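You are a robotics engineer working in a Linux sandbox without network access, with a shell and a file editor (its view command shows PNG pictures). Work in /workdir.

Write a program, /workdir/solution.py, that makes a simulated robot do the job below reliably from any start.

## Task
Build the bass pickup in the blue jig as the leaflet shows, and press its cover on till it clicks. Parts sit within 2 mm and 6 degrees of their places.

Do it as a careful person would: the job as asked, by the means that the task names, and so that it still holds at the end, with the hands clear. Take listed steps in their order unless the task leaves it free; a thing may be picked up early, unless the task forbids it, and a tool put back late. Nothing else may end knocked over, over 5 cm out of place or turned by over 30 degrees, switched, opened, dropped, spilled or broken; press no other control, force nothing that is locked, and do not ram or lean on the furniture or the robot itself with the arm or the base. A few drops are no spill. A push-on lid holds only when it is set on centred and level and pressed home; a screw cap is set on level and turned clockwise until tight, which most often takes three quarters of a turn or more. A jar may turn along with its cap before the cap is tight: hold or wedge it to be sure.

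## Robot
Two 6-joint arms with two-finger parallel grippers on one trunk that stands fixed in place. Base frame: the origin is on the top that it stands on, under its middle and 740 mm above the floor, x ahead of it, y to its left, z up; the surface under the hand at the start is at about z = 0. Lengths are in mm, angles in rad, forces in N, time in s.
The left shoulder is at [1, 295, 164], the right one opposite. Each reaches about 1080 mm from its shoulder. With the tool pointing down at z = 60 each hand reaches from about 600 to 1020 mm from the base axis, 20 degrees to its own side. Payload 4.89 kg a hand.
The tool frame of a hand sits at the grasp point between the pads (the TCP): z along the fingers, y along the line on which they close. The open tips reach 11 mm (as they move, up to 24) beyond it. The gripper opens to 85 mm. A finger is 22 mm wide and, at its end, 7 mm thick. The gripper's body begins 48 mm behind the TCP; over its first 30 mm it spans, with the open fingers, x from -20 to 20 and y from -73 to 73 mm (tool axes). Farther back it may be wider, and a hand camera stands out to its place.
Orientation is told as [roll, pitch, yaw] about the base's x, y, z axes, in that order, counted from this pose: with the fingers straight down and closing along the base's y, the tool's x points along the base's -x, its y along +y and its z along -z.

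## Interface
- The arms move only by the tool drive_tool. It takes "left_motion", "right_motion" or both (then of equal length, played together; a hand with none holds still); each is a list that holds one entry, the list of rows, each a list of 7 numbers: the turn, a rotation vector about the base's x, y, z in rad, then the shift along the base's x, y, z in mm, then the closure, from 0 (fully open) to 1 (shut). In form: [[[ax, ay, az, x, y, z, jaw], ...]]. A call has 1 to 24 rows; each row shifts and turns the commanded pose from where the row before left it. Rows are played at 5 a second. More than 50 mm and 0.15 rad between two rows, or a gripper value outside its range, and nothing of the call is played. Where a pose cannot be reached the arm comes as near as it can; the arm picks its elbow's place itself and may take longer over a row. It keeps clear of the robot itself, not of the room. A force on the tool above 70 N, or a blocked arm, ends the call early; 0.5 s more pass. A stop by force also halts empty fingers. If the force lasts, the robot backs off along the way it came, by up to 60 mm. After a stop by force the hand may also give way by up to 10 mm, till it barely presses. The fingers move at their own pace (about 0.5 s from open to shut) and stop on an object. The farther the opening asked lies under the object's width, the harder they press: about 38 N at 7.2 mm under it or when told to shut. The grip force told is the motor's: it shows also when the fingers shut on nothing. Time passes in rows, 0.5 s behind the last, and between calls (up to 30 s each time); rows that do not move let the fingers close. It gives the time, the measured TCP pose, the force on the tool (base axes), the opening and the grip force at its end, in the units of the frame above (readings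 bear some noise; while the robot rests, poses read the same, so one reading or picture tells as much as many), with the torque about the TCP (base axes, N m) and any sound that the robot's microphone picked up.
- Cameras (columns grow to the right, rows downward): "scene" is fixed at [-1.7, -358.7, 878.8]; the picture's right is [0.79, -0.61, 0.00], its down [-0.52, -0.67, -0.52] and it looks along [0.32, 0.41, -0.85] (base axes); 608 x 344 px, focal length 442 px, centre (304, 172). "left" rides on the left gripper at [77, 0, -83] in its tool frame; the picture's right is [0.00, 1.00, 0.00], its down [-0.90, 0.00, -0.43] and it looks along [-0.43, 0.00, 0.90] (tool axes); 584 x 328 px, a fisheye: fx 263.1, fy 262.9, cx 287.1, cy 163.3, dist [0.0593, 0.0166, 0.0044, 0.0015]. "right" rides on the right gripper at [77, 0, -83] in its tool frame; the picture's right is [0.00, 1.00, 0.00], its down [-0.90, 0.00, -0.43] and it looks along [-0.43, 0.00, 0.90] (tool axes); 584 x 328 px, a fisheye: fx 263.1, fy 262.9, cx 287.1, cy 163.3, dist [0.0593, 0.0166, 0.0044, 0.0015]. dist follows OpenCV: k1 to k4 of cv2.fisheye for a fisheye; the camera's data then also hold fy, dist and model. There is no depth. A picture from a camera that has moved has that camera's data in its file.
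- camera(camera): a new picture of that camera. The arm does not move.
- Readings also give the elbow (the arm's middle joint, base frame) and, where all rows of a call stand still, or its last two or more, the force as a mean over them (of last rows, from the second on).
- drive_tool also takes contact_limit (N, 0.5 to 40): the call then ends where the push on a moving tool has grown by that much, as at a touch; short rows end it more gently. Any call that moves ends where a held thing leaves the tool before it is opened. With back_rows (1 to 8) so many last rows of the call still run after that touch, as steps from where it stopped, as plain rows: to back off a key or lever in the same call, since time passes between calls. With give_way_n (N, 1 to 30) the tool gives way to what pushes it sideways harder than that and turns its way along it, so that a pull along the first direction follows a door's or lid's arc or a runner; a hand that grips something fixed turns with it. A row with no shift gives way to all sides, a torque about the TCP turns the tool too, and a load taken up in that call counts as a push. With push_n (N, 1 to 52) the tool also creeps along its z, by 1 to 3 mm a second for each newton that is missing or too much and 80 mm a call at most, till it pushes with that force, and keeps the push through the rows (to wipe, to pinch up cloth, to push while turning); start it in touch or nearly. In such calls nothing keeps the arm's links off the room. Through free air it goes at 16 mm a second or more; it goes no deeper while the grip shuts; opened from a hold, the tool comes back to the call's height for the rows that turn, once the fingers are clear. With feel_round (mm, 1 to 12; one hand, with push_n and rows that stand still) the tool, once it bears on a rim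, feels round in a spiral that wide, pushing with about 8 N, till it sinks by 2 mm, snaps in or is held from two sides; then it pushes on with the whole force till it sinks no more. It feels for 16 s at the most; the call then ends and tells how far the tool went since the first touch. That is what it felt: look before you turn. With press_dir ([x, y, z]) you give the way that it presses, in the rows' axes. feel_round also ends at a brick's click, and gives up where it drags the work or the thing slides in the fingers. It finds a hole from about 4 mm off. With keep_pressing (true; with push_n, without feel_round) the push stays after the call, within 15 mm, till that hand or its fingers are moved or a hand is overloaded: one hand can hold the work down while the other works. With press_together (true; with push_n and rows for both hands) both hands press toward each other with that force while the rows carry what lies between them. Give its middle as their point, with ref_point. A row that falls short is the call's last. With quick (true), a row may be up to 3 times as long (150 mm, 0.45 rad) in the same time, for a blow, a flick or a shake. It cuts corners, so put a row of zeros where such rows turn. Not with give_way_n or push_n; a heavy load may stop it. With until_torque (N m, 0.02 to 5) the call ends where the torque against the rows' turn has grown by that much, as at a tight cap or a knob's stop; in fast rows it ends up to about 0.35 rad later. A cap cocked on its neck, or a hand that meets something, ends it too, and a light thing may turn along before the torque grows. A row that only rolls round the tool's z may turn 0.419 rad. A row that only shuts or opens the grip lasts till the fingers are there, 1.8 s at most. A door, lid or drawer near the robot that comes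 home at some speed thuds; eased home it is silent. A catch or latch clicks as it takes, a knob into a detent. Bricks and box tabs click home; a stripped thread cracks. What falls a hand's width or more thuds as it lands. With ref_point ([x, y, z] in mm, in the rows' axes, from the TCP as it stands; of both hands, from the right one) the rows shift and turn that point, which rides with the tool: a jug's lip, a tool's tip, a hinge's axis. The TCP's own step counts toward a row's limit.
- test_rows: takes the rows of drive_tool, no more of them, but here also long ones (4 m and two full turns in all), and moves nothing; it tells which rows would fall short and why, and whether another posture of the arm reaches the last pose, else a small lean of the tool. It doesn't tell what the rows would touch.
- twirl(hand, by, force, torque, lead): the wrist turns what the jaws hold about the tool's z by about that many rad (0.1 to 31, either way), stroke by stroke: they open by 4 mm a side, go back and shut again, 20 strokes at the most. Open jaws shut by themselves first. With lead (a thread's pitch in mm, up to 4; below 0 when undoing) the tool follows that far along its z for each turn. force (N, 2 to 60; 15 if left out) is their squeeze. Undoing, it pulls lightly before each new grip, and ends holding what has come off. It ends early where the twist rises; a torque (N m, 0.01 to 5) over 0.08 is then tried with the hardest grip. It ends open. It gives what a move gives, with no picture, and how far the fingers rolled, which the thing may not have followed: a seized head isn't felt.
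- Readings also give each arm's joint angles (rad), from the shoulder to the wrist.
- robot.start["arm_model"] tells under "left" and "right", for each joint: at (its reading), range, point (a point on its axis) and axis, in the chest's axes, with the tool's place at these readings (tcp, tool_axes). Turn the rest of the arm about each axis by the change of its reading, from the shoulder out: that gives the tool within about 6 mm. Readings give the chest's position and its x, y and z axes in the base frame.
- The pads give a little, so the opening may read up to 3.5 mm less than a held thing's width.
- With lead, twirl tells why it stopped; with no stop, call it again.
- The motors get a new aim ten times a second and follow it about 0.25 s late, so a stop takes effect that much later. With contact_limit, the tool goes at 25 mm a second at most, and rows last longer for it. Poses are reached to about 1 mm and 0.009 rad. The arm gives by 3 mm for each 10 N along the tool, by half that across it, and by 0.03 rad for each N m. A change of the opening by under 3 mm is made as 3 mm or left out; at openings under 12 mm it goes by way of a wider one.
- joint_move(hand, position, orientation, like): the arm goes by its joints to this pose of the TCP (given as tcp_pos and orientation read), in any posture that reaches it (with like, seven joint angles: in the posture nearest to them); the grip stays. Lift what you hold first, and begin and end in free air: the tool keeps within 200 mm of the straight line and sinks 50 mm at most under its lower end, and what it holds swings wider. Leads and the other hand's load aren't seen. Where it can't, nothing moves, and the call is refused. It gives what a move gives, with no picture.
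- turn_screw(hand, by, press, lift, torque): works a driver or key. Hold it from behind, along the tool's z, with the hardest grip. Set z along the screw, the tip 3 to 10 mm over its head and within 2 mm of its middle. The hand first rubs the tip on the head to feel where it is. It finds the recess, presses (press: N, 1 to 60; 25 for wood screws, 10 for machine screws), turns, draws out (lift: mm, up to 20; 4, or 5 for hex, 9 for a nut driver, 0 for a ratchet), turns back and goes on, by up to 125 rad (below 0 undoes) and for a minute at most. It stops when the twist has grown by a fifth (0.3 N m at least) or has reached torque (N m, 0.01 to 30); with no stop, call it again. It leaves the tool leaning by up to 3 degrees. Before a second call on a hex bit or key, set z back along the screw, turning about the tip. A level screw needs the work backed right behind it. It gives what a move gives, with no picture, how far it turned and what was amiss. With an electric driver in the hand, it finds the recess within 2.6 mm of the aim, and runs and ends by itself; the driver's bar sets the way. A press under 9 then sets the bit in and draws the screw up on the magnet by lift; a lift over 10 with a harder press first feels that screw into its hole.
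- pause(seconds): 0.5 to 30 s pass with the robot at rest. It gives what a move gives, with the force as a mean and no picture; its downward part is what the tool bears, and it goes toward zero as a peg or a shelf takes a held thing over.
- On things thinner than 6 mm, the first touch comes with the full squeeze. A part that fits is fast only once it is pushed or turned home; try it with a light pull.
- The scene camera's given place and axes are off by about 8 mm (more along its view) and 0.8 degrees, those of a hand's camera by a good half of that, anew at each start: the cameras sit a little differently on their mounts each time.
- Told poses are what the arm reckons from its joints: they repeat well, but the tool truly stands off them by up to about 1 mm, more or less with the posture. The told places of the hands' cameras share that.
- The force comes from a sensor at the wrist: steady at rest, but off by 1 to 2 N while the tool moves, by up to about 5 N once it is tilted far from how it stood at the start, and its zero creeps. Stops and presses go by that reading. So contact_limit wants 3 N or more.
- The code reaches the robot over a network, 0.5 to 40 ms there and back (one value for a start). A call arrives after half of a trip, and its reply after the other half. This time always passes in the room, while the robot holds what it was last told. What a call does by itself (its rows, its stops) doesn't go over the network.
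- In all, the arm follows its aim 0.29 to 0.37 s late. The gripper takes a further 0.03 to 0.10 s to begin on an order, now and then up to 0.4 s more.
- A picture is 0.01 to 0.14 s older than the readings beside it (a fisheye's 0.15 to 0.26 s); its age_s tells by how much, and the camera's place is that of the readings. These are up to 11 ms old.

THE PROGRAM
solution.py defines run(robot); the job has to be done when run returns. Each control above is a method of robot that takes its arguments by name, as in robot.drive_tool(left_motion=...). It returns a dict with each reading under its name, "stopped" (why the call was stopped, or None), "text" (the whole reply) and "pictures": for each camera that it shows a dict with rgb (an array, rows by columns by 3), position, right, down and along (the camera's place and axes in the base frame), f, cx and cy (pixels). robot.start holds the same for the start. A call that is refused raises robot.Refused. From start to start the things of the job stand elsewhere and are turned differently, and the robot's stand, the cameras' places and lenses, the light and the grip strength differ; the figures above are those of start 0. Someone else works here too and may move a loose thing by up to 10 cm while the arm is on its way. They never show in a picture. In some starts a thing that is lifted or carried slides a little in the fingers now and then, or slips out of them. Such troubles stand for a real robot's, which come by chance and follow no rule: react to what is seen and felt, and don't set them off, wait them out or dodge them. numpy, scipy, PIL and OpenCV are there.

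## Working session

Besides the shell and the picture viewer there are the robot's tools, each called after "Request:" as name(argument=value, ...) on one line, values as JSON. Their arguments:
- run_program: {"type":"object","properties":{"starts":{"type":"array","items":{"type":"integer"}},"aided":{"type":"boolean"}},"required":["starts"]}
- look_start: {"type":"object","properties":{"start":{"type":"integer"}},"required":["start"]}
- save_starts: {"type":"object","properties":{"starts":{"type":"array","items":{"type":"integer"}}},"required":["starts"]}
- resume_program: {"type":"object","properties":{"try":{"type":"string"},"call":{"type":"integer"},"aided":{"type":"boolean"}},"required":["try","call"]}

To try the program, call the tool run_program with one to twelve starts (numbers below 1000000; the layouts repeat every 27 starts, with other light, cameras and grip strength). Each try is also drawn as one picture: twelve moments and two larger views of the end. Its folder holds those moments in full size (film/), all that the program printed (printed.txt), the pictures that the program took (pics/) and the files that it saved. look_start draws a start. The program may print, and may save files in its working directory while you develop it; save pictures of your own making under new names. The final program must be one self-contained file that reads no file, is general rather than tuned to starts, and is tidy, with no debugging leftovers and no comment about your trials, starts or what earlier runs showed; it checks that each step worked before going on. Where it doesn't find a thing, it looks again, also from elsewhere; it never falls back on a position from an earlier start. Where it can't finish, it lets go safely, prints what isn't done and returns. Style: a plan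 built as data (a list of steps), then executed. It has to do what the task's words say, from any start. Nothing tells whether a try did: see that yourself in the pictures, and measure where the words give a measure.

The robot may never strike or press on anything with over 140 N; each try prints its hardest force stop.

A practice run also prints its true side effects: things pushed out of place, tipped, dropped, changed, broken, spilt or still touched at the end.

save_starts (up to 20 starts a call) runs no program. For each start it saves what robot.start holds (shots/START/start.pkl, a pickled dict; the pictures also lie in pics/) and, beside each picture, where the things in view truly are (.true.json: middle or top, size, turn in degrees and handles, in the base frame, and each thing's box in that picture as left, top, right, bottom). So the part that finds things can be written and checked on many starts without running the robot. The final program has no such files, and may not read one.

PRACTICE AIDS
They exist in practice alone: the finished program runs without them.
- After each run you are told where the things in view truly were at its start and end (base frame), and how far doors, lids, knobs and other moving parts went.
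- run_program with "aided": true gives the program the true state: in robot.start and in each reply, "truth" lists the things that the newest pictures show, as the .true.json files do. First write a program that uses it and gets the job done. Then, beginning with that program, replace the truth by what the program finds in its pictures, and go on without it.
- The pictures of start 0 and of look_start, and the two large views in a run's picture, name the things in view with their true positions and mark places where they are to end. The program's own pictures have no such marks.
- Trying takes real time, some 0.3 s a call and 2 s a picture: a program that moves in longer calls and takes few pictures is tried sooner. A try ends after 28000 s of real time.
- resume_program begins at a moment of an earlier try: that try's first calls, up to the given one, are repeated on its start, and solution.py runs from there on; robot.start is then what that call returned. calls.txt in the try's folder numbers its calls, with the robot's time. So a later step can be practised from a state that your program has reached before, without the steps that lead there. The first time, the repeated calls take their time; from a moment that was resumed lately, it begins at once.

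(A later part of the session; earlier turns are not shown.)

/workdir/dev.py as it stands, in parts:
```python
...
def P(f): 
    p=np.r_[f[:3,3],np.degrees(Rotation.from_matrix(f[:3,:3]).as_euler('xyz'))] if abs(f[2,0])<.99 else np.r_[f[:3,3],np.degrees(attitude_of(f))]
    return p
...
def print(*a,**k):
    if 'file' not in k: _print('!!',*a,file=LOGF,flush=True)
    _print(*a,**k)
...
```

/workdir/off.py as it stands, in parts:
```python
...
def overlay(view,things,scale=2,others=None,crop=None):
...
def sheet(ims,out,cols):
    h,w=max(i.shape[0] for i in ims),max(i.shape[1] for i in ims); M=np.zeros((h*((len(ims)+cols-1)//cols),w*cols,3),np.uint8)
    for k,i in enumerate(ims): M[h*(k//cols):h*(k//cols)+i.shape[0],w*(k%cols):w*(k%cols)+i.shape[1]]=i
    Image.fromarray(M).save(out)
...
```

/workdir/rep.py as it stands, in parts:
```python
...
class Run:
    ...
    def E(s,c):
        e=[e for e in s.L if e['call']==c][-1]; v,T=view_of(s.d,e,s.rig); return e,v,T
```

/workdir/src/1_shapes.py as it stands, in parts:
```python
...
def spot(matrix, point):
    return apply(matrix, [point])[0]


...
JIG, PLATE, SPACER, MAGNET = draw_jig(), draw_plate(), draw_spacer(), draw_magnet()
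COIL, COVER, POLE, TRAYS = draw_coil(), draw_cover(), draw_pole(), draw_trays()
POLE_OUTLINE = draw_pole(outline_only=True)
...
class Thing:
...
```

View /workdir/v/a.png

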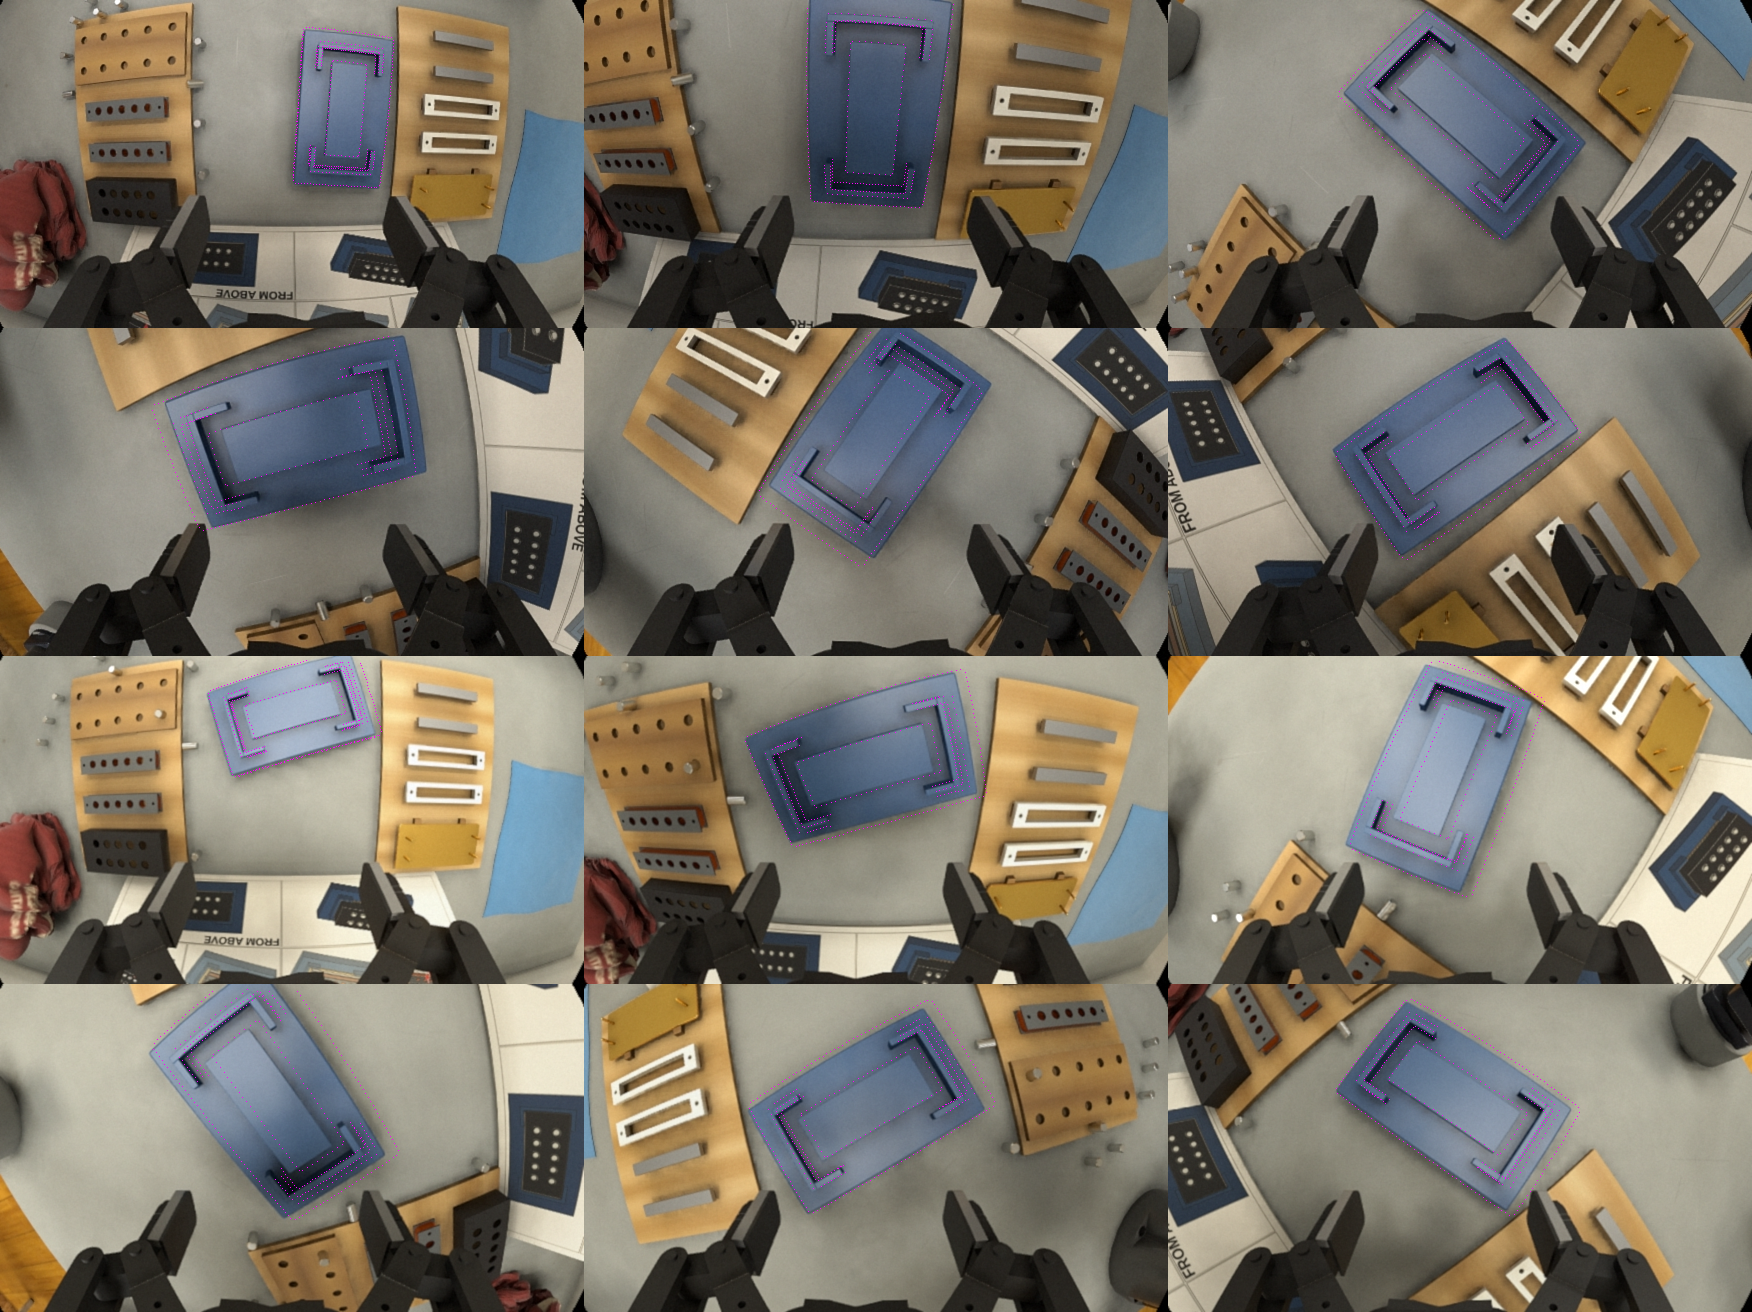

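```bash
cd /workdir && for s in 58 78 68; do echo == $s; grep -A400 '^== 17' runs/016_start$s/log.txt | grep -v '^   #' | cut -c1-220 | head -14; done; cat > t32.py <<'E'
from rep import *
ims=[]
for d in ('016_start58','016_start78','016_start68'):
    R=Run(d); E=[e for e in R.L if e['tag']=='sight' and any(h and n=='cover' for n,f,h,b in e['things'])]
    for e in E[:2]:
        e,v,T=R.E(e['call']); ims.append(overlay(v,[t for t in T if t.built or t.held],1.4 if 0 else 1,others=T)); print(d,e['call'])
sheet([cv2.resize(i,None,fx=1.4,fy=1.4) for i in ims],'v/a.png',2)
E
python t32.py
```

```text
== 58
== 17 cover after call 799 t=1287.6 cpu=250
 grasp right at [ 467.15 -270.99    7.7    -0.49   -0.11   89.96] cost 3.6 [ 466.89 -271.05   38.25   -0.49   -0.11   89.96] 56.6 63.1 True
 confirm #802 cover True [ 466.68 -269.95    7.8    -0.49   -0.11   89.89] 0.91
 sight #811 grip [ -0.14   0.25 -30.65   0.01  -0.05  -0.11] ag 0.68 jig [ 327.35  -35.35   -0.02   -0.      0.01 -165.2 ] 0.34 off seat [  0.6    0.24  46.61   0.05  -0.22 179.67]
!! cover: the jig is nowhere to be seen
 set_down [ 189.64 -155.31   66.06   -0.17   -0.03   45.  ]
 grasp right at [ 189.51 -155.05    0.      0.      0.     44.89] cost 0.7 [ 189.51 -155.05   30.55    0.      0.     44.89] 56.6 68.6 True
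 confirm #837 cover True [ 190.17 -154.69   -0.08    0.     -0.02   44.9 ] 0.92
 sight #846 grip [ -0.35   0.24 -30.58   0.01  -0.02  -0.08] ag 0.73 jig [ 327.35  -35.35   -0.02   -0.      0.01 -165.2 ] 0.35 off seat [  0.25   0.08  46.25  -0.24   0.13 179.87]
!! cover: the jig is nowhere to be seen
 set_down [ 189.68 -155.24   60.5    -0.18    0.08   44.93]
 grasp right at [ 189.08 -155.48    0.      0.      0.     44.89] cost 0.7 [ 189.08 -155.48   30.55    0.      0.     44.89] 56.6 68.6 True
 confirm #872 cover True [ 189.25 -155.37   -0.14   -0.      0.01   44.91] 0.93
 sight #881 grip [ -0.27   0.23 -30.98   0.01  -0.15  -0.09] ag 0.68 jig [ 327.35  -35.35   -0.02   -0.      0.01 -165.2 ] 0.35 off seat [  0.08   0.39  46.47   0.16  -0.01 179.97]
== 78
== 17 cover after call 565 t=955.0 cpu=186
 grasp right at [417.25 -70.6    7.39  -0.15   0.01  89.9 ] cost 4.5 [417.16 -70.59  41.94  -0.15   0.01  89.9 ] 56.6 63.1 True
 confirm #568 cover True [416.56 -69.53   7.52  -0.17  -0.03  89.87] 0.96
 sight #577 grip [ -0.5    0.07 -33.7    0.    -0.05  -0.03] ag 0.73 jig [278.15 138.09  -0.     0.02   0.04  72.81] 0.33 off seat [-0.14  0.28 47.53  0.09 -0.41 -0.01]
 sight #586 grip [ -0.47   0.03 -33.73   0.02  -0.1   -0.03] ag 0.78 jig [277.71 137.47   0.     0.     0.    72.93] 0.36 off seat [ 0.46  0.65 47.32 -0.18 -0.07 -0.13]
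!! cover: the jig has been moved out of reach
 set_down [389.22 105.29  63.76  -0.11   0.1   90.05]
 grasp right at [389.28 104.77   0.     0.     0.    89.97] cost 0.7 [389.28 104.77  30.55   0.     0.    89.97] 56.6 68.6 True
 confirm #597 cover True [389.27 104.89  -0.06  -0.01  -0.01  90.02] 0.92
 sight #606 grip [  0.11   0.03 -30.72  -0.     0.13  -0.02] ag 0.8 jig [277.71 137.47   0.     0.     0.    72.93] 0.31 off seat [ 0.27  0.15 47.45  0.14 -0.07 -0.  ]
 sight #615 grip [  0.11   0.05 -30.66   0.     0.13  -0.01] ag 0.83 jig [277.71 137.59   0.     0.     0.    72.92] 0.36 off seat [-0.22  1.1  46.8  -0.27 -0.14 -0.34]
!! cover: the jig has been moved out of reach
 set_down [389.34 104.5   60.72   0.05  -0.07  89.84]
 grasp right at [389.45 104.98   0.     0.     0.    89.97] cost 0.7 [389.45 104.98  30.55   0.     0.    89.97] 56.6 68.6 True
== 68
== 17 cover after call 573 t=975.2 cpu=198
 grasp right at [420.96 -60.1    7.65   0.1    0.16  91.38] cost 4.5 [421.02 -60.01  42.2   -0.1   -0.16 -88.62] 56.6 63.1 True
 confirm #576 cover True [420.53 -60.47   7.62   0.08   0.14  91.36] 0.89
 sight #585 grip [ -0.24   0.35 -34.13   0.     0.09  -0.04] ag 0.74 jig [269.53 169.73  -0.02   0.    -0.    -9.6 ] 0.79 off seat [-0.94  0.58 46.27  0.03  0.03 -0.13]
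 sight #587 grip [ -0.23   0.32 -33.92   0.02   0.03   0.01] ag 0.85 jig [269.26 169.5   -0.15  -0.     0.    -9.64] 0.71 off seat [-0.2   0.12 11.92  0.04 -0.04 -0.06]
 insert False (0, 0) err [-0.09  0.53  6.73] [-0.15 -0.09 -0.11] lowest 0.0
 sight #595 grip [ -0.25   0.3  -33.83   0.     0.05  -0.02] ag 0.86 jig [269.65 169.62  -0.21  -0.    -0.    -9.58] 0.71 off seat [-0.55 -0.3  11.2  -0.19 -0.04 -0.19]
 insert False (0, 0) err [-0.01  0.17  6.78] [ 0.41 -0.06 -0.22] lowest 0.0
 sight #603 grip [ -0.18   0.37 -33.86  -0.    -0.01  -0.01] ag 0.81 jig [269.46 169.71  -0.2   -0.     0.    -9.65] 0.7 off seat [ 0.39 -0.32 10.37 -0.26  0.04 -0.13]
 insert False (0.8, 0) err [1.04 0.53 6.43] [ 0.4  -0.01 -0.17] lowest 0.0
 sight #611 grip [ -0.2    0.32 -33.91  -0.01   0.11  -0.06] ag 0.79 jig [269.75 169.5   -0.08  -0.     0.01  -9.69] 0.7 off seat [-0.08 -0.39 11.1  -0.02 -0.08 -0.12]
 insert False (-0.8, 0) err [-0.8   0.27  6.67] [-0.   -0.02 -0.19] lowest 0.0
 sight #619 grip [ -0.19   0.34 -33.9   -0.01  -0.02  -0.02] ag 0.8 jig [269.49 169.68  -0.11  -0.     0.01  -9.66] 0.72 off seat [-0.08 -0.68 11.45 -0.   -0.13  0.34]
 insert True (0, 0.7) err [0.3  1.52 1.4 ] [ 0.11 -0.14 -0.2 ] lowest 0.0
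016_start58 811
016_start58 846
016_start78 577
016_start78 586
016_start68 585
016_start68 587
```

View /workdir/v/a.png

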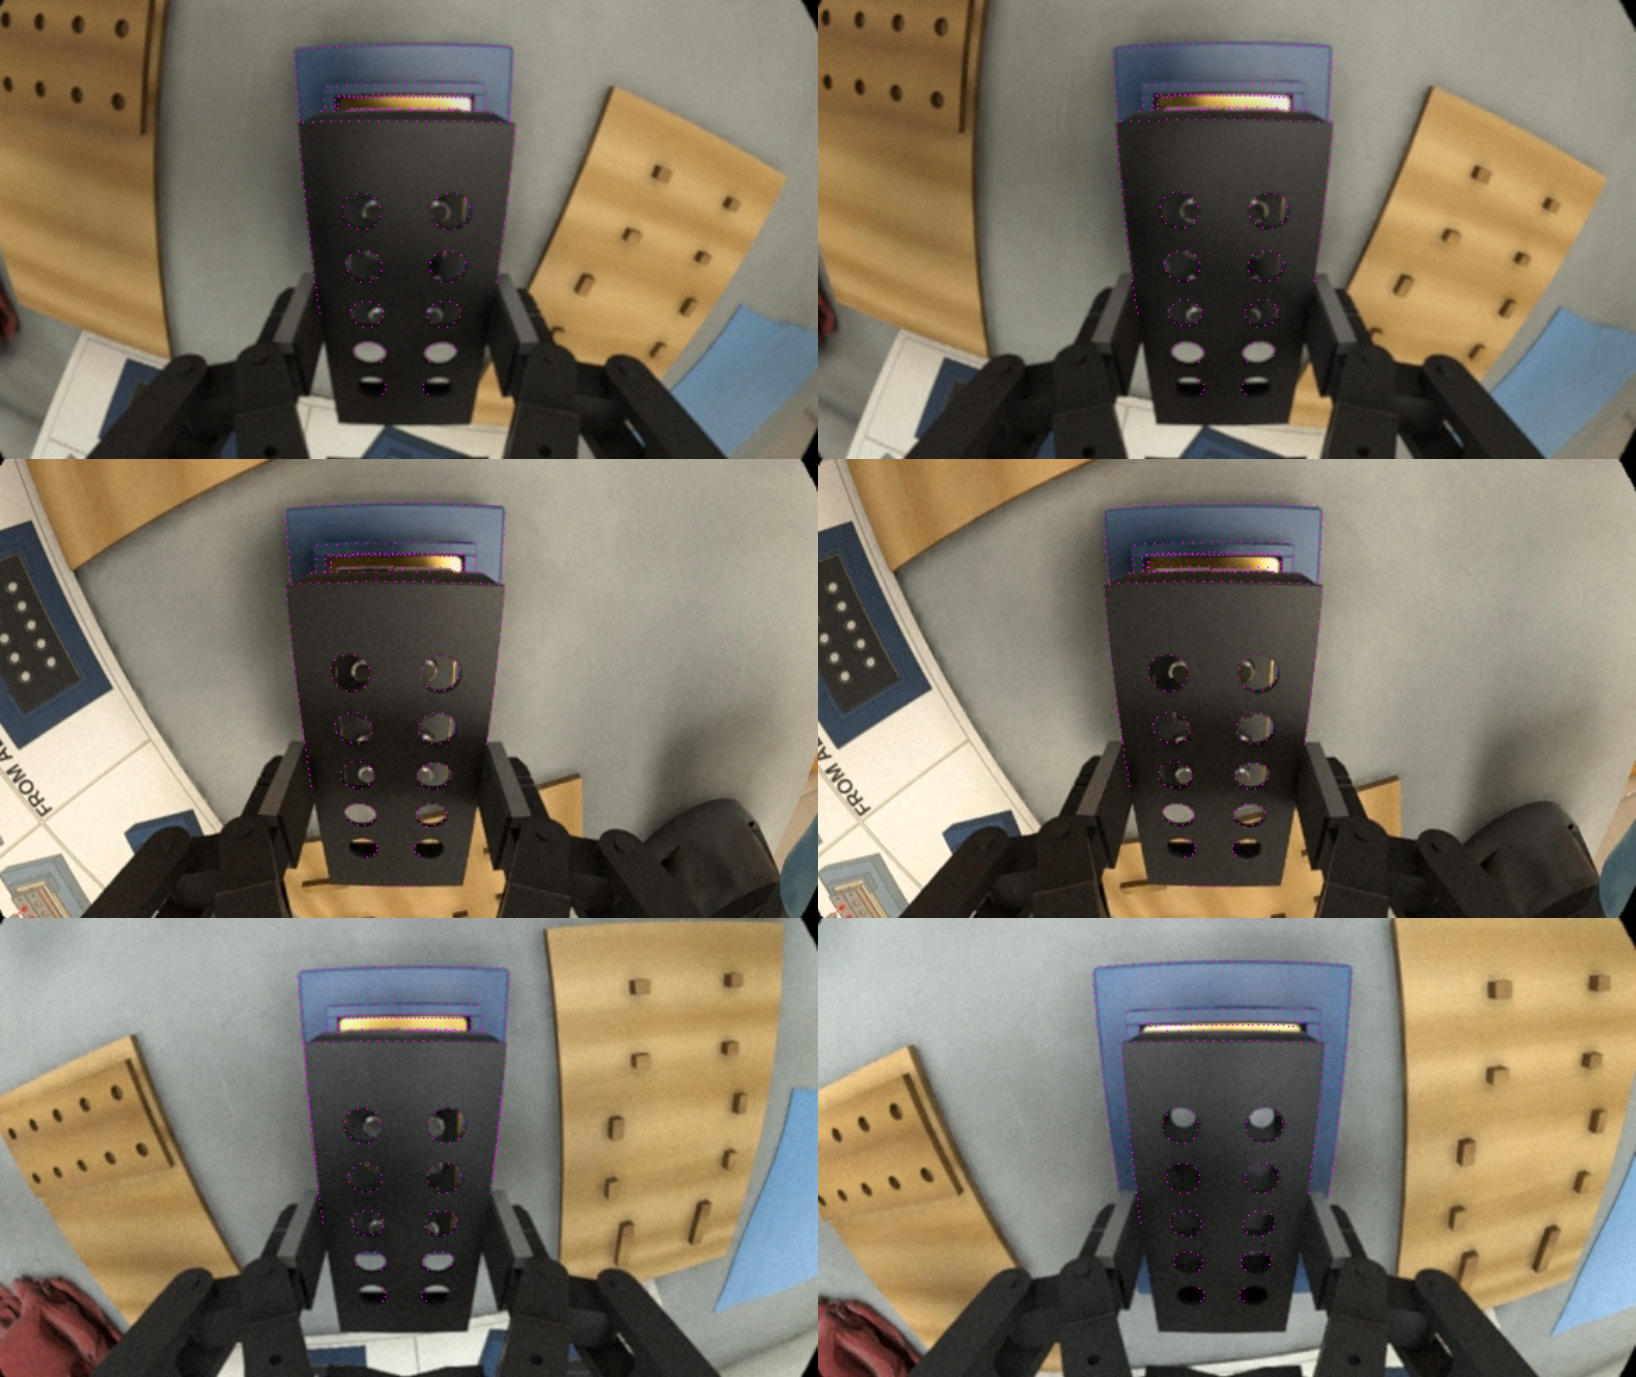

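```bash
cd /workdir && grep -B7 -A4 'fe=3.5' runs/016_start74/log.txt | head -40 | cut -c1-420; for s in 58 68 74 75 77 78; do echo == $s; awk '/^== /{k=$2} /gauge shift/{g=$0; sub(/ gauge shift /,"",g); inj=""; f=""} /INJECT/{inj=$3 $4} /fe=3.5/{f="FEEL"} /^ insert/{ if(k>=7&&k<17){e=$0; sub(/.*err /,"",e); sub(/lowest.*/,"",e); print k, substr(g,1,20), $2, inj, f, e}}' runs/016_start$s/log.txt; done
```

```text
 sight #453 grip [ -0.72   0.23 -29.03  -0.    -0.4    0.  ] ag 0.31 jig [307.99  86.08   0.11  -0.01  -0.02  47.08] 0.93 off seat [-9.59 28.53 34.97  0.22 -0.47 -0.44]
   #454 r n3 d [ 27.88 -11.67  -8.12]  -> [275.4  69.5 101.7] [ -2   3 820] F [-0.8  0.1  0.2] w 9.5  
   #455 r n4 d [-0.08  0.06 -7.17] co=6 -> [275.4  69.6  94.8] [  2  12 820] F [-0.2 -0.2  0.7] w 9.5  
 sight #456 grip [ -0.72   0.23 -29.03  -0.    -0.4    0.  ] ag 0.5 jig [307.57  86.14   0.1   -0.    -0.06  47.02] 0.89 off seat [ 0.22 -0.64 19.82  0.12  0.35  0.17]
   #457 r n2 d [-0.58  0.12 -2.14]  -> [274.2  70.3  92.2] [  2  12 820] F [-0.2  0.   0.8] w 9.5  
   #458 r n4 d [ 0.13 -0.15 -1.44] co=4.0 -> [274.2  69.9  91.2] [ -2   4 812] F [-0.4 -0.1  0.7] w 9.5  
   #459 r n13 d [ 0.13 -0.03 -4.59] co=5 -> [274.4  69.9  87.4] [ -2   5 812] F [-0.8 -1.2  4. ] w 9.5  
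   #460 r n3 d [0. 0. 0.] pu=7 fe=3.5 pr=[0, 0, -1] -> [274.3  69.2  75.2] [  2   2 819] F [-0.2 -0.3  2.4] w 9.5 stopped in row 3 (right hand): it sank and bears again, or is held from two sides; the commanded pose is now the measured one ['the right tool went since the first touch: [0.0, -0.6, -12.2]']
 insert True (0, 0) err [-0.66 -0.17  0.21] [ 0.12 -0.22  0.12] lowest 0.0
   #461 r n2 d [0. 0. 0.]  -> [274.4  69.3  75.2] [  4   2 819] F [-0.1 -0.1  1.1] w 18.0  
   #462 r n3 d [ 0.04 -0.   12.  ]  -> [274.3  69.2  86.7] [  4   2 819] F [-0.1 -0.3  0.1] w 18.0  
   #463 r n1 d [ 0.  0. 18.]  -> [274.2  69.1 104.8] [  4   2 819] F [ 0.  -0.3 -0.3] w 18.0  
--
   #478 r n3 d [40.28  1.77 -8.14]  -> [287.4  82.5 108.3] [  1  -1 817] F [-0.1 -0.6  0.3] w 9.5  
   #479 r n5 d [ -0.02   0.14 -13.63] co=6 -> [287.7  82.9  95.1] [  1   0 817] F [ 0.  -0.3  0.4] w 9.5  
 sight #480 grip [ -1.13   0.17 -29.23  -0.    -0.25   0.  ] ag 0.58 jig [307.67  86.36   0.26  -0.    -0.04  47.01] 0.88 off seat [-0.02 -0.92 19.73  0.06 -0.21  0.05]
 INJECT aside (2.0, 0.0)
   #481 r n2 d [ 1.03  2.15 -1.96]  -> [288.   84.9  92.8] [  1  -1 817] F [ 0.3 -0.7  0.7] w 9.5  
   #482 r n5 d [ 0.14  0.06 -1.51] co=4.0 -> [288.   85.   91.7] [  1   0 817] F [ 0.1 -0.7  0.7] w 9.5  
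   #483 r n13 d [ 0.14  0.03 -4.63] co=5 -> [287.9  85.   88.8] [  1  -1 817] F [ 0.  -0.3  0.9] w 9.5 STOP 
   #484 r n3 d [0. 0. 0.] pu=7 fe=3.5 pr=[0, 0, -1] -> [285.8  83.5  75.5] [ -7   4 819] F [-0.1  0.3  2.3] w 9.5 stopped in row 3 (right hand): it sank and bears again, or is held from two sides; the commanded pose is now the measured one ['the right tool went since the first touch: [-2.3, -1.5, -13.0]']
 insert True (2.0, 0.0) err [-1.    0.85  0.13] [-0.4   0.02  0.16] lowest 0.0
   #485 r n2 d [0. 0. 0.]  -> [285.8  83.5  75.5] [ -7   4 819] F [-0.2 -0.2  1. ] w 18.0  
   #486 r n4 d [-0.03  0.09 12.  ]  -> [285.7  83.4  87.4] [ -7   4 819] F [-0.1 -0.1  0.3] w 18.0  
   #487 r n1 d [ 0.  0. 18.]  -> [285.7  83.4 104.7] [ -7   4 819] F [-0.3 -0.2  0.1] w 18.0  
--
 sight #501 grip [ -0.12   0.19 -28.91  -0.01  -0.4    0.  ] ag 0.5 jig [308.09  85.99   0.03  -0.01  -0.02  47.  ] 0.92 off seat [-45.18  27.51  41.54  -0.14  -0.45   0.07]
   #502 r n4 d [51.84 14.53 -8.24]  -> [299.6  95.4 107.8] [ -2  -2 817] F [-0.1  0.   0.5] w 9.2  
   #503 r n5 d [ -0.14   0.11 -13.58] co=6 -> [299.6  95.9  94.2] [  3   7 817] F [-0.8  0.   0.5] w 9.2  
 sight #504 grip [ -0.12   0.19 -28.91  -0.01  -0.4    0.  ] ag 0.53 jig [307.81  86.37   0.29  -0.01  -0.01  47.1 ] 0.88 off seat [ 0.21 -0.75 19.1   0.17  0.01 -0.06]
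   #505 r n1 d [-0.42  0.51 -1.72]  -> [298.6  96.2  92.6] [  3   7 817] F [-0.1  0.2  0.4] w 9.2  
   #506 r n5 d [ 0.08  0.03 -1.53] co=4.0 -> [298.7  96.2  91.1] [  3   7 817] F [-0.4 -0.2  0.5] w 9.2  
   #507 r n13 d [ 0.05  0.03 -4.53] co=5 -> [298.9  96.4  88.2] [  3   7 817] F [0.1 0.3 1.1] w 9.2 STOP 
   #508 r n3 d [0. 0. 0.] pu=7 fe=3.5 pr=[0, 0, -1] -> [297.1  94.4  75. ] [  0   5 817] F [-0.1 -0.2  1.9] w 9.2 stopped in row 3 (right hand): it sank and bears again, or is held from two sides; the commanded pose is now the measured one ['the right tool went since the first touch: [-1.5, -1.9, -13.0]']
 insert True (0, 0) err [-2.59 -0.03 -0.1 ] [-0.   -0.1  -0.06] lowest 0.0
   #509 r n2 d [0. 0. 0.]  -> [297.1  94.4  74.9] [  0   5 817] F [0.1 0.  0.6] w 18.0  
   #510 r n4 d [ 0.04  0.04 12.  ]  -> [297.4  94.2  87.1] [  0   3 817] F [-0.1 -0.4 -0.5] w 18.0  
   #511 r n1 d [ 0.  0. 18.]  -> [297.1  94.3 104.5] [  0   6 818] F [ 0.1 -0.3  0.1] w 18.0  
--
 sight #525 grip [ -0.99   0.23 -29.22  -0.01  -0.11   0.  ] ag 0.46 jig [307.83  85.98  -0.01  -0.01  -0.01  46.98] 0.82 off seat [-63.77  27.13  40.84  -0.06  -0.1    0.3 ]
== 58
7 [-0.15  0.01 -0.02 - True   [ 0.29 -0.17  0.33] [ 0.03  0.1  -0.05] 
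8 [ 0.98  0.06 -0.01 - True (2.0,0.0) FEEL [3.9  0.96 0.41] [ 0.1  -0.61 -0.05] 
9 [ 0.68  0.03 -0.     True  FEEL [1.33 1.02 1.28] [ 0.66  0.8  -0.16] 
10 [ 0.27  0.08 -0.01 - True  FEEL [2.49 0.29 0.31] [ 0.54 -0.74  0.21] 
11 [-0.2   0.05  0.05 - True   [0.03 0.69 2.59] [0.27 0.07 0.04] 
12 [-1.02  0.07  0.03 - True   [-0.01 -0.11  2.01] [-0.14  0.21  0.22] 
13 [ 2.21 -0.01 -0.     True (-1.5,1.8) FEEL [ 0.12 -0.91 -0.99] [-0.13 -0.27  0.06] 
14 [ 0.6  -0.01 -0.   - True  FEEL [2.96 1.82 0.13] [ 0.58 -1.12  0.15] 
15 [0.15 0.01 0.02 0.01 True  FEEL [ 3.39 -1.8   7.47] [-0.01  0.54  0.46] 
16 [ 0.53 -0.03 -0.   - True   [-0.37  0.45  0.3 ] [ 0.01 -0.   -0.1 ] 
== 68
7 [-0.17  0.13 -0.03   True   [-0.18 -0.02  0.46] [ 0.11 -0.31 -0.28] 
8 [-0.08  0.09 -0.01   True (2.0,0.0)  [ 1.58 -0.17  0.49] [-0.11 -0.22 -0.09] 
9 [-0.15  0.12 -0.01   True   [0.61 0.31 0.77] [0.29 0.04 0.02] 
10 [-0.01  0.11 -0.01   True   [-0.07  0.    0.29] [-0.11  0.02  0.18] 
11 [ 0.12  0.06 -0.01   True  FEEL [ 1.99 -3.85  0.55] [-0.91 -0.13 -0.01] 
12 [ 0.19  0.07 -0.02   True  FEEL [-0.92 -1.73  0.54] [-0.89  0.69 -0.05] 
13 [ 0.11 -0.   -0.   - True (-1.5,1.8) FEEL [0.24 0.52 0.37] [ 0.31  0.01 -0.05] 
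14 [ 0.17 -0.02  0.   - True   [-0.22 -0.21  0.33] [-0.13 -0.02 -0.05] 
15 [ 0.15  0.06 -0.03   True  FEEL [-1.13  0.36  0.15] [0.04 0.33 0.03] 
16 [-0.87  0.11 -0.02 - True   [-0.44  0.44  0.49] [-0.18  0.07 -0.01] 
== 74
7 [-0.34  0.01 -0.03 - True  FEEL [-0.66 -0.17  0.21] [ 0.12 -0.22  0.12] 
8 [-0.82 -0.05 -0.03 - True (2.0,0.0) FEEL [-1.    0.85  0.13] [-0.4   0.02  0.16] 
9 [ 0.02 -0.03 -0.01 - True  FEEL [-2.59 -0.03 -0.1 ] [-0.   -0.1  -0.06] 
10 [-0.5   0.01 -0.02 - True  FEEL [-1.81  0.41  0.52] [-0.28 -0.2   0.11] 
11 [ 0.09 -0.05  0.08   True   [-0.11  0.15  1.94] [-0.11  0.17 -0.11] 
12 [-1.25 -0.01 -0.02 - True  FEEL [-2.4  -0.04  1.6 ] [ 0.01  0.01 -0.03] 
13 [-1.34  0.    0.02 - True (-1.5,1.8)  [-1.49  1.14  2.99] [-0.3  -0.09 -0.16] 
14 [-0.26 -0.02  0.04 - True  FEEL [-0.11 -0.95  2.1 ] [-0.22  0.15  0.05] 
15 [-0.7   0.02  0.05   True   [-0.25  0.17  2.46] [ 0.14 -0.    0.27] 
16 [ 0.26  0.07 -0.02   True  FEEL [-1.83 -0.33 -0.08] [ 0.15 -0.28  0.34] 
== 75
7 [ 0.04 -0.01 -0.04   True   [ 0.09 -0.    0.31] [-0.11  0.25  0.03] 
8 [-0.12  0.01 -0.04   True (2.0,0.0) FEEL [ 0.89  0.89 -0.18] [0.   1.   0.13] 
9 [-0.18 -0.05 -0.03 - True   [-0.12  0.33  0.04] [-0.05  0.07 -0.12] 
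10 [-0.43  0.01  0.05   True   [ 0.13 -0.34  1.82] [0.02 0.06 0.24] 
11 [ 0.12 -0.06 -0.02 - True   [-0.44 -0.33  0.43] [ 0.18 -0.25 -0.06] 
12 [-0.01  0.07 -0.04 - True   [0.14 0.04 0.18] [ 0.23 -0.01  0.14] 
13 [-1.71 -0.01 -0.01   True (-1.5,1.8) FEEL [-0.19  0.68  1.59] [ 0.01 -0.03 -0.13] 
14 [-0.05  0.08  0.1    True   [-0.65 -0.33  1.6 ] [ 0.14 -0.05  0.14] 
15 [ 0.16  0.01 -0.05 - True   [-0.11 -0.36  0.2 ] [ 0.   -0.16  0.06] 
16 [ 0.76  0.07 -0.02 - True   [-0.17 -0.67 -0.03] [ 0.11 -0.33  0.13] 
== 77
7 [ 0.98 -0.14  0.01 - True   [0.23 0.4  0.44] [-0.19  0.09 -0.16] 
8 [ 0.58 -0.06  0.03 - True (2.0,0.0) FEEL [-0.67 -0.29  0.12] [-0.12  0.09  0.04] 
9 [ 0.51 -0.15  0.   - True   [ 0.15 -0.23  0.57] [ 0.1   0.06 -0.07] 
10 [ 0.57 -0.13 -0.   - True   [-0.2   0.09  0.55] [0.18 0.03 0.1 ] 
11 [ 0.6  -0.15 -0.01 - True   [-0.16  0.12  0.83] [ 0.01  0.34 -0.29] 
12 [ 1.72  0.03  0.04 - True   [ 0.3  -0.2   1.12] [-0.12  0.03 -0.06] 
13 [ 1.1  -0.04  0.01 - True (-1.5,1.8) FEEL [-1.41  0.37  0.31] [ 0.02 -0.43 -0.02] 
14 [-0.58 -0.05  0.02 - True   [-0.03 -0.23  1.9 ] [-0.28 -0.07 -0.05] 
15 [ 1.2   0.05  0.04 - True   [0.09 0.37 1.88] [0.37 0.04 0.09] 
16 [ 1.49 -0.04  0.03 - True   [0.11 0.05 4.72] [-0.08 -0.06  0.08] 
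== 78
7 [-0.25 -0.14 -0.01 - True   [ 0.13 -0.18  0.14] [-0.01  0.15  0.28] 
8 [ 0.21 -0.04  0.03 - True (2.0,0.0) FEEL [-1.1   0.76 -0.14] [-0.01  0.06 -0.02] 
9 [ 0.31 -0.09  0.01   True   [ 0.56 -0.35  0.27] [ 0.45  0.24 -0.07] 
10 [ 0.67 -0.05  0.01 - True   [-0.26  0.03  0.47] [-0.16  0.   -0.03] 
11 [-0.26 -0.02  0.01   True   [ 0.34 -0.46  0.35] [ 0.04 -0.1   0.03] 
12 [ 0.44 -0.05 -0.01 - True   [ 0.   -0.13 -0.04] [ 0.18 -0.11  0.13] 
13 [-0.22 -0.04 -0.01 - True (-1.5,1.8) FEEL [-0.25  1.31 -0.16] [0.01 0.15 0.04] 
14 [-0.62  0.01  0.01   True   [-0.69 -0.25  1.71] [-0.08  0.07  0.04] 
15 [ 1.09 -0.04  0.01 - True   [-0.13 -0.03  0.26] [-0.28  0.08  0.15] 
16 [-0.46 -0.02  0.     True  FEEL [-0.66 -1.59  1.41] [ 0.32 -0.43 -0.27] 
```

```bash
cd /workdir && cat > t33.py <<'E'
from rep import *
ims=[]
for d in ('016_start74','016_start58','016_start77'):
    R=Run(d); E=[e for e in R.L if e['tag']=='sight' and any(h and n=='pole piece' for n,f,h,b in e['things'])][::2]
    for k in (0,1,2,3,5,7,9):
        e,v,T=R.E(E[k]['call']); p=[t for t in T if t.held][0]
        ims.append(overlay(v,[Thing(POLE_OUTLINE,p.frame)],5,crop=(p.position+[0,0,2],24)))
sheet(ims,'v/a.png',7)
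E
python t33.py
```

```text
(no output)
```

View /workdir/v/a.png

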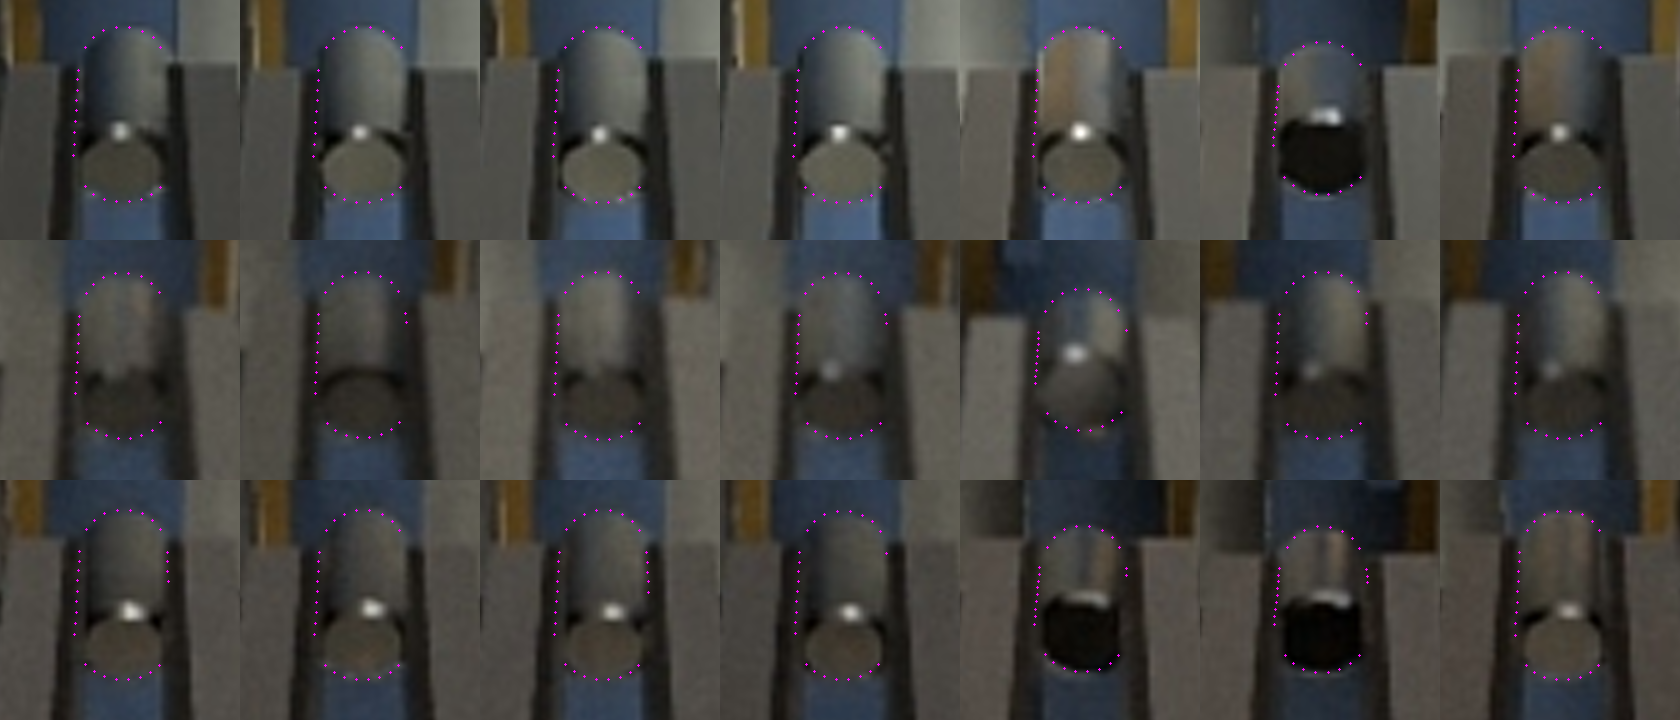

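```bash
cd /workdir && cat > t34.py <<'E'
from rep import *
ims=[]
for d,ks in (('016_start74',(0,2,3,5)),('016_start58',(1,2,3,7)),('016_start68',(3,4,5,8))):
    R=Run(d); E=[e for e in R.L if e['tag']=='sight' and any(h and n=='pole piece' for n,f,h,b in e['things'])][1::2]
    print(d,P(E[0]['mount']))
    for k in ks:
        e,v,T=R.E(E[k]['call']); p=[t for t in T if t.held][0]
        ims.append(overlay(v,[t for t in T if t.built and t.shape is COIL]+[Thing(POLE_OUTLINE,p.frame)],4,others=[t for t in T if t is not p],crop=(spot(v.hand,(-25,0,-45)),54)))
        J=[t for t in T if t.shape is JIG][0]; print([P(inv(J.frame)@t.frame)[[0,1,5]] for t in T if t.built and t.shape in (PLATE,COIL)])
sheet(ims,'v/a.png',4)
E
python t34.py
```

```text
016_start74 [ 0.38 -3.29  2.87  0.16 -0.39 -0.02]
[array([ 0.75, 13.05, -0.21]), array([  0.79, -11.96,  -0.22]), array([ 0.28,  0.71, -0.25])]
[array([ 0.89, 13.52, -0.23]), array([  0.83, -11.7 ,  -0.2 ]), array([ 0.31,  0.97, -0.24])]
[array([ 0.76, 13.61, -0.02]), array([  0.88, -11.6 ,  -0.01]), array([ 0.33,  1.07, -0.05])]
[array([ 0.29, 13.75, -0.01]), array([  0.58, -11.51,  -0.03]), array([-0.  ,  1.12, -0.03])]
016_start58 [-0.66  2.09 -1.15  0.21 -0.08 -0.02]
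[array([-0.43,  0.41, -0.08]), array([-0.91, 12.82,  0.03]), array([ -0.57, -12.72,  -0.11])]
[array([0.14, 0.62, 0.  ]), array([-0.32, 13.13,  0.13]), array([  0.01, -12.51,  -0.03])]
[array([ 0.25,  0.76, -0.01]), array([-0.11, 13.33,  0.12]), array([  0.12, -12.37,  -0.04])]
[array([ 0.12,  0.74, -0.06]), array([-0.16, 13.31,  0.07]), array([  0.1 , -12.33,  -0.13])]
016_start68 [-0.36  2.12 -4.77  0.18 -0.13 -0.09]
[array([ 0.02,  0.9 , -0.12]), array([-0.08, 13.66, -0.01]), array([ -0.26, -11.62,  -0.08])]
[array([ 0.01,  0.96, -0.11]), array([-0.02, 13.71,  0.01]), array([ -0.27, -11.56,  -0.06])]
[array([ 0.59, -0.38, -0.15]), array([ 0.57, 12.37, -0.03]), array([  0.28, -12.85,  -0.09])]
[array([ 0.81, -0.92, -0.49]), array([ 0.87, 11.84, -0.37]), array([  0.39, -13.31,  -0.38])]
```

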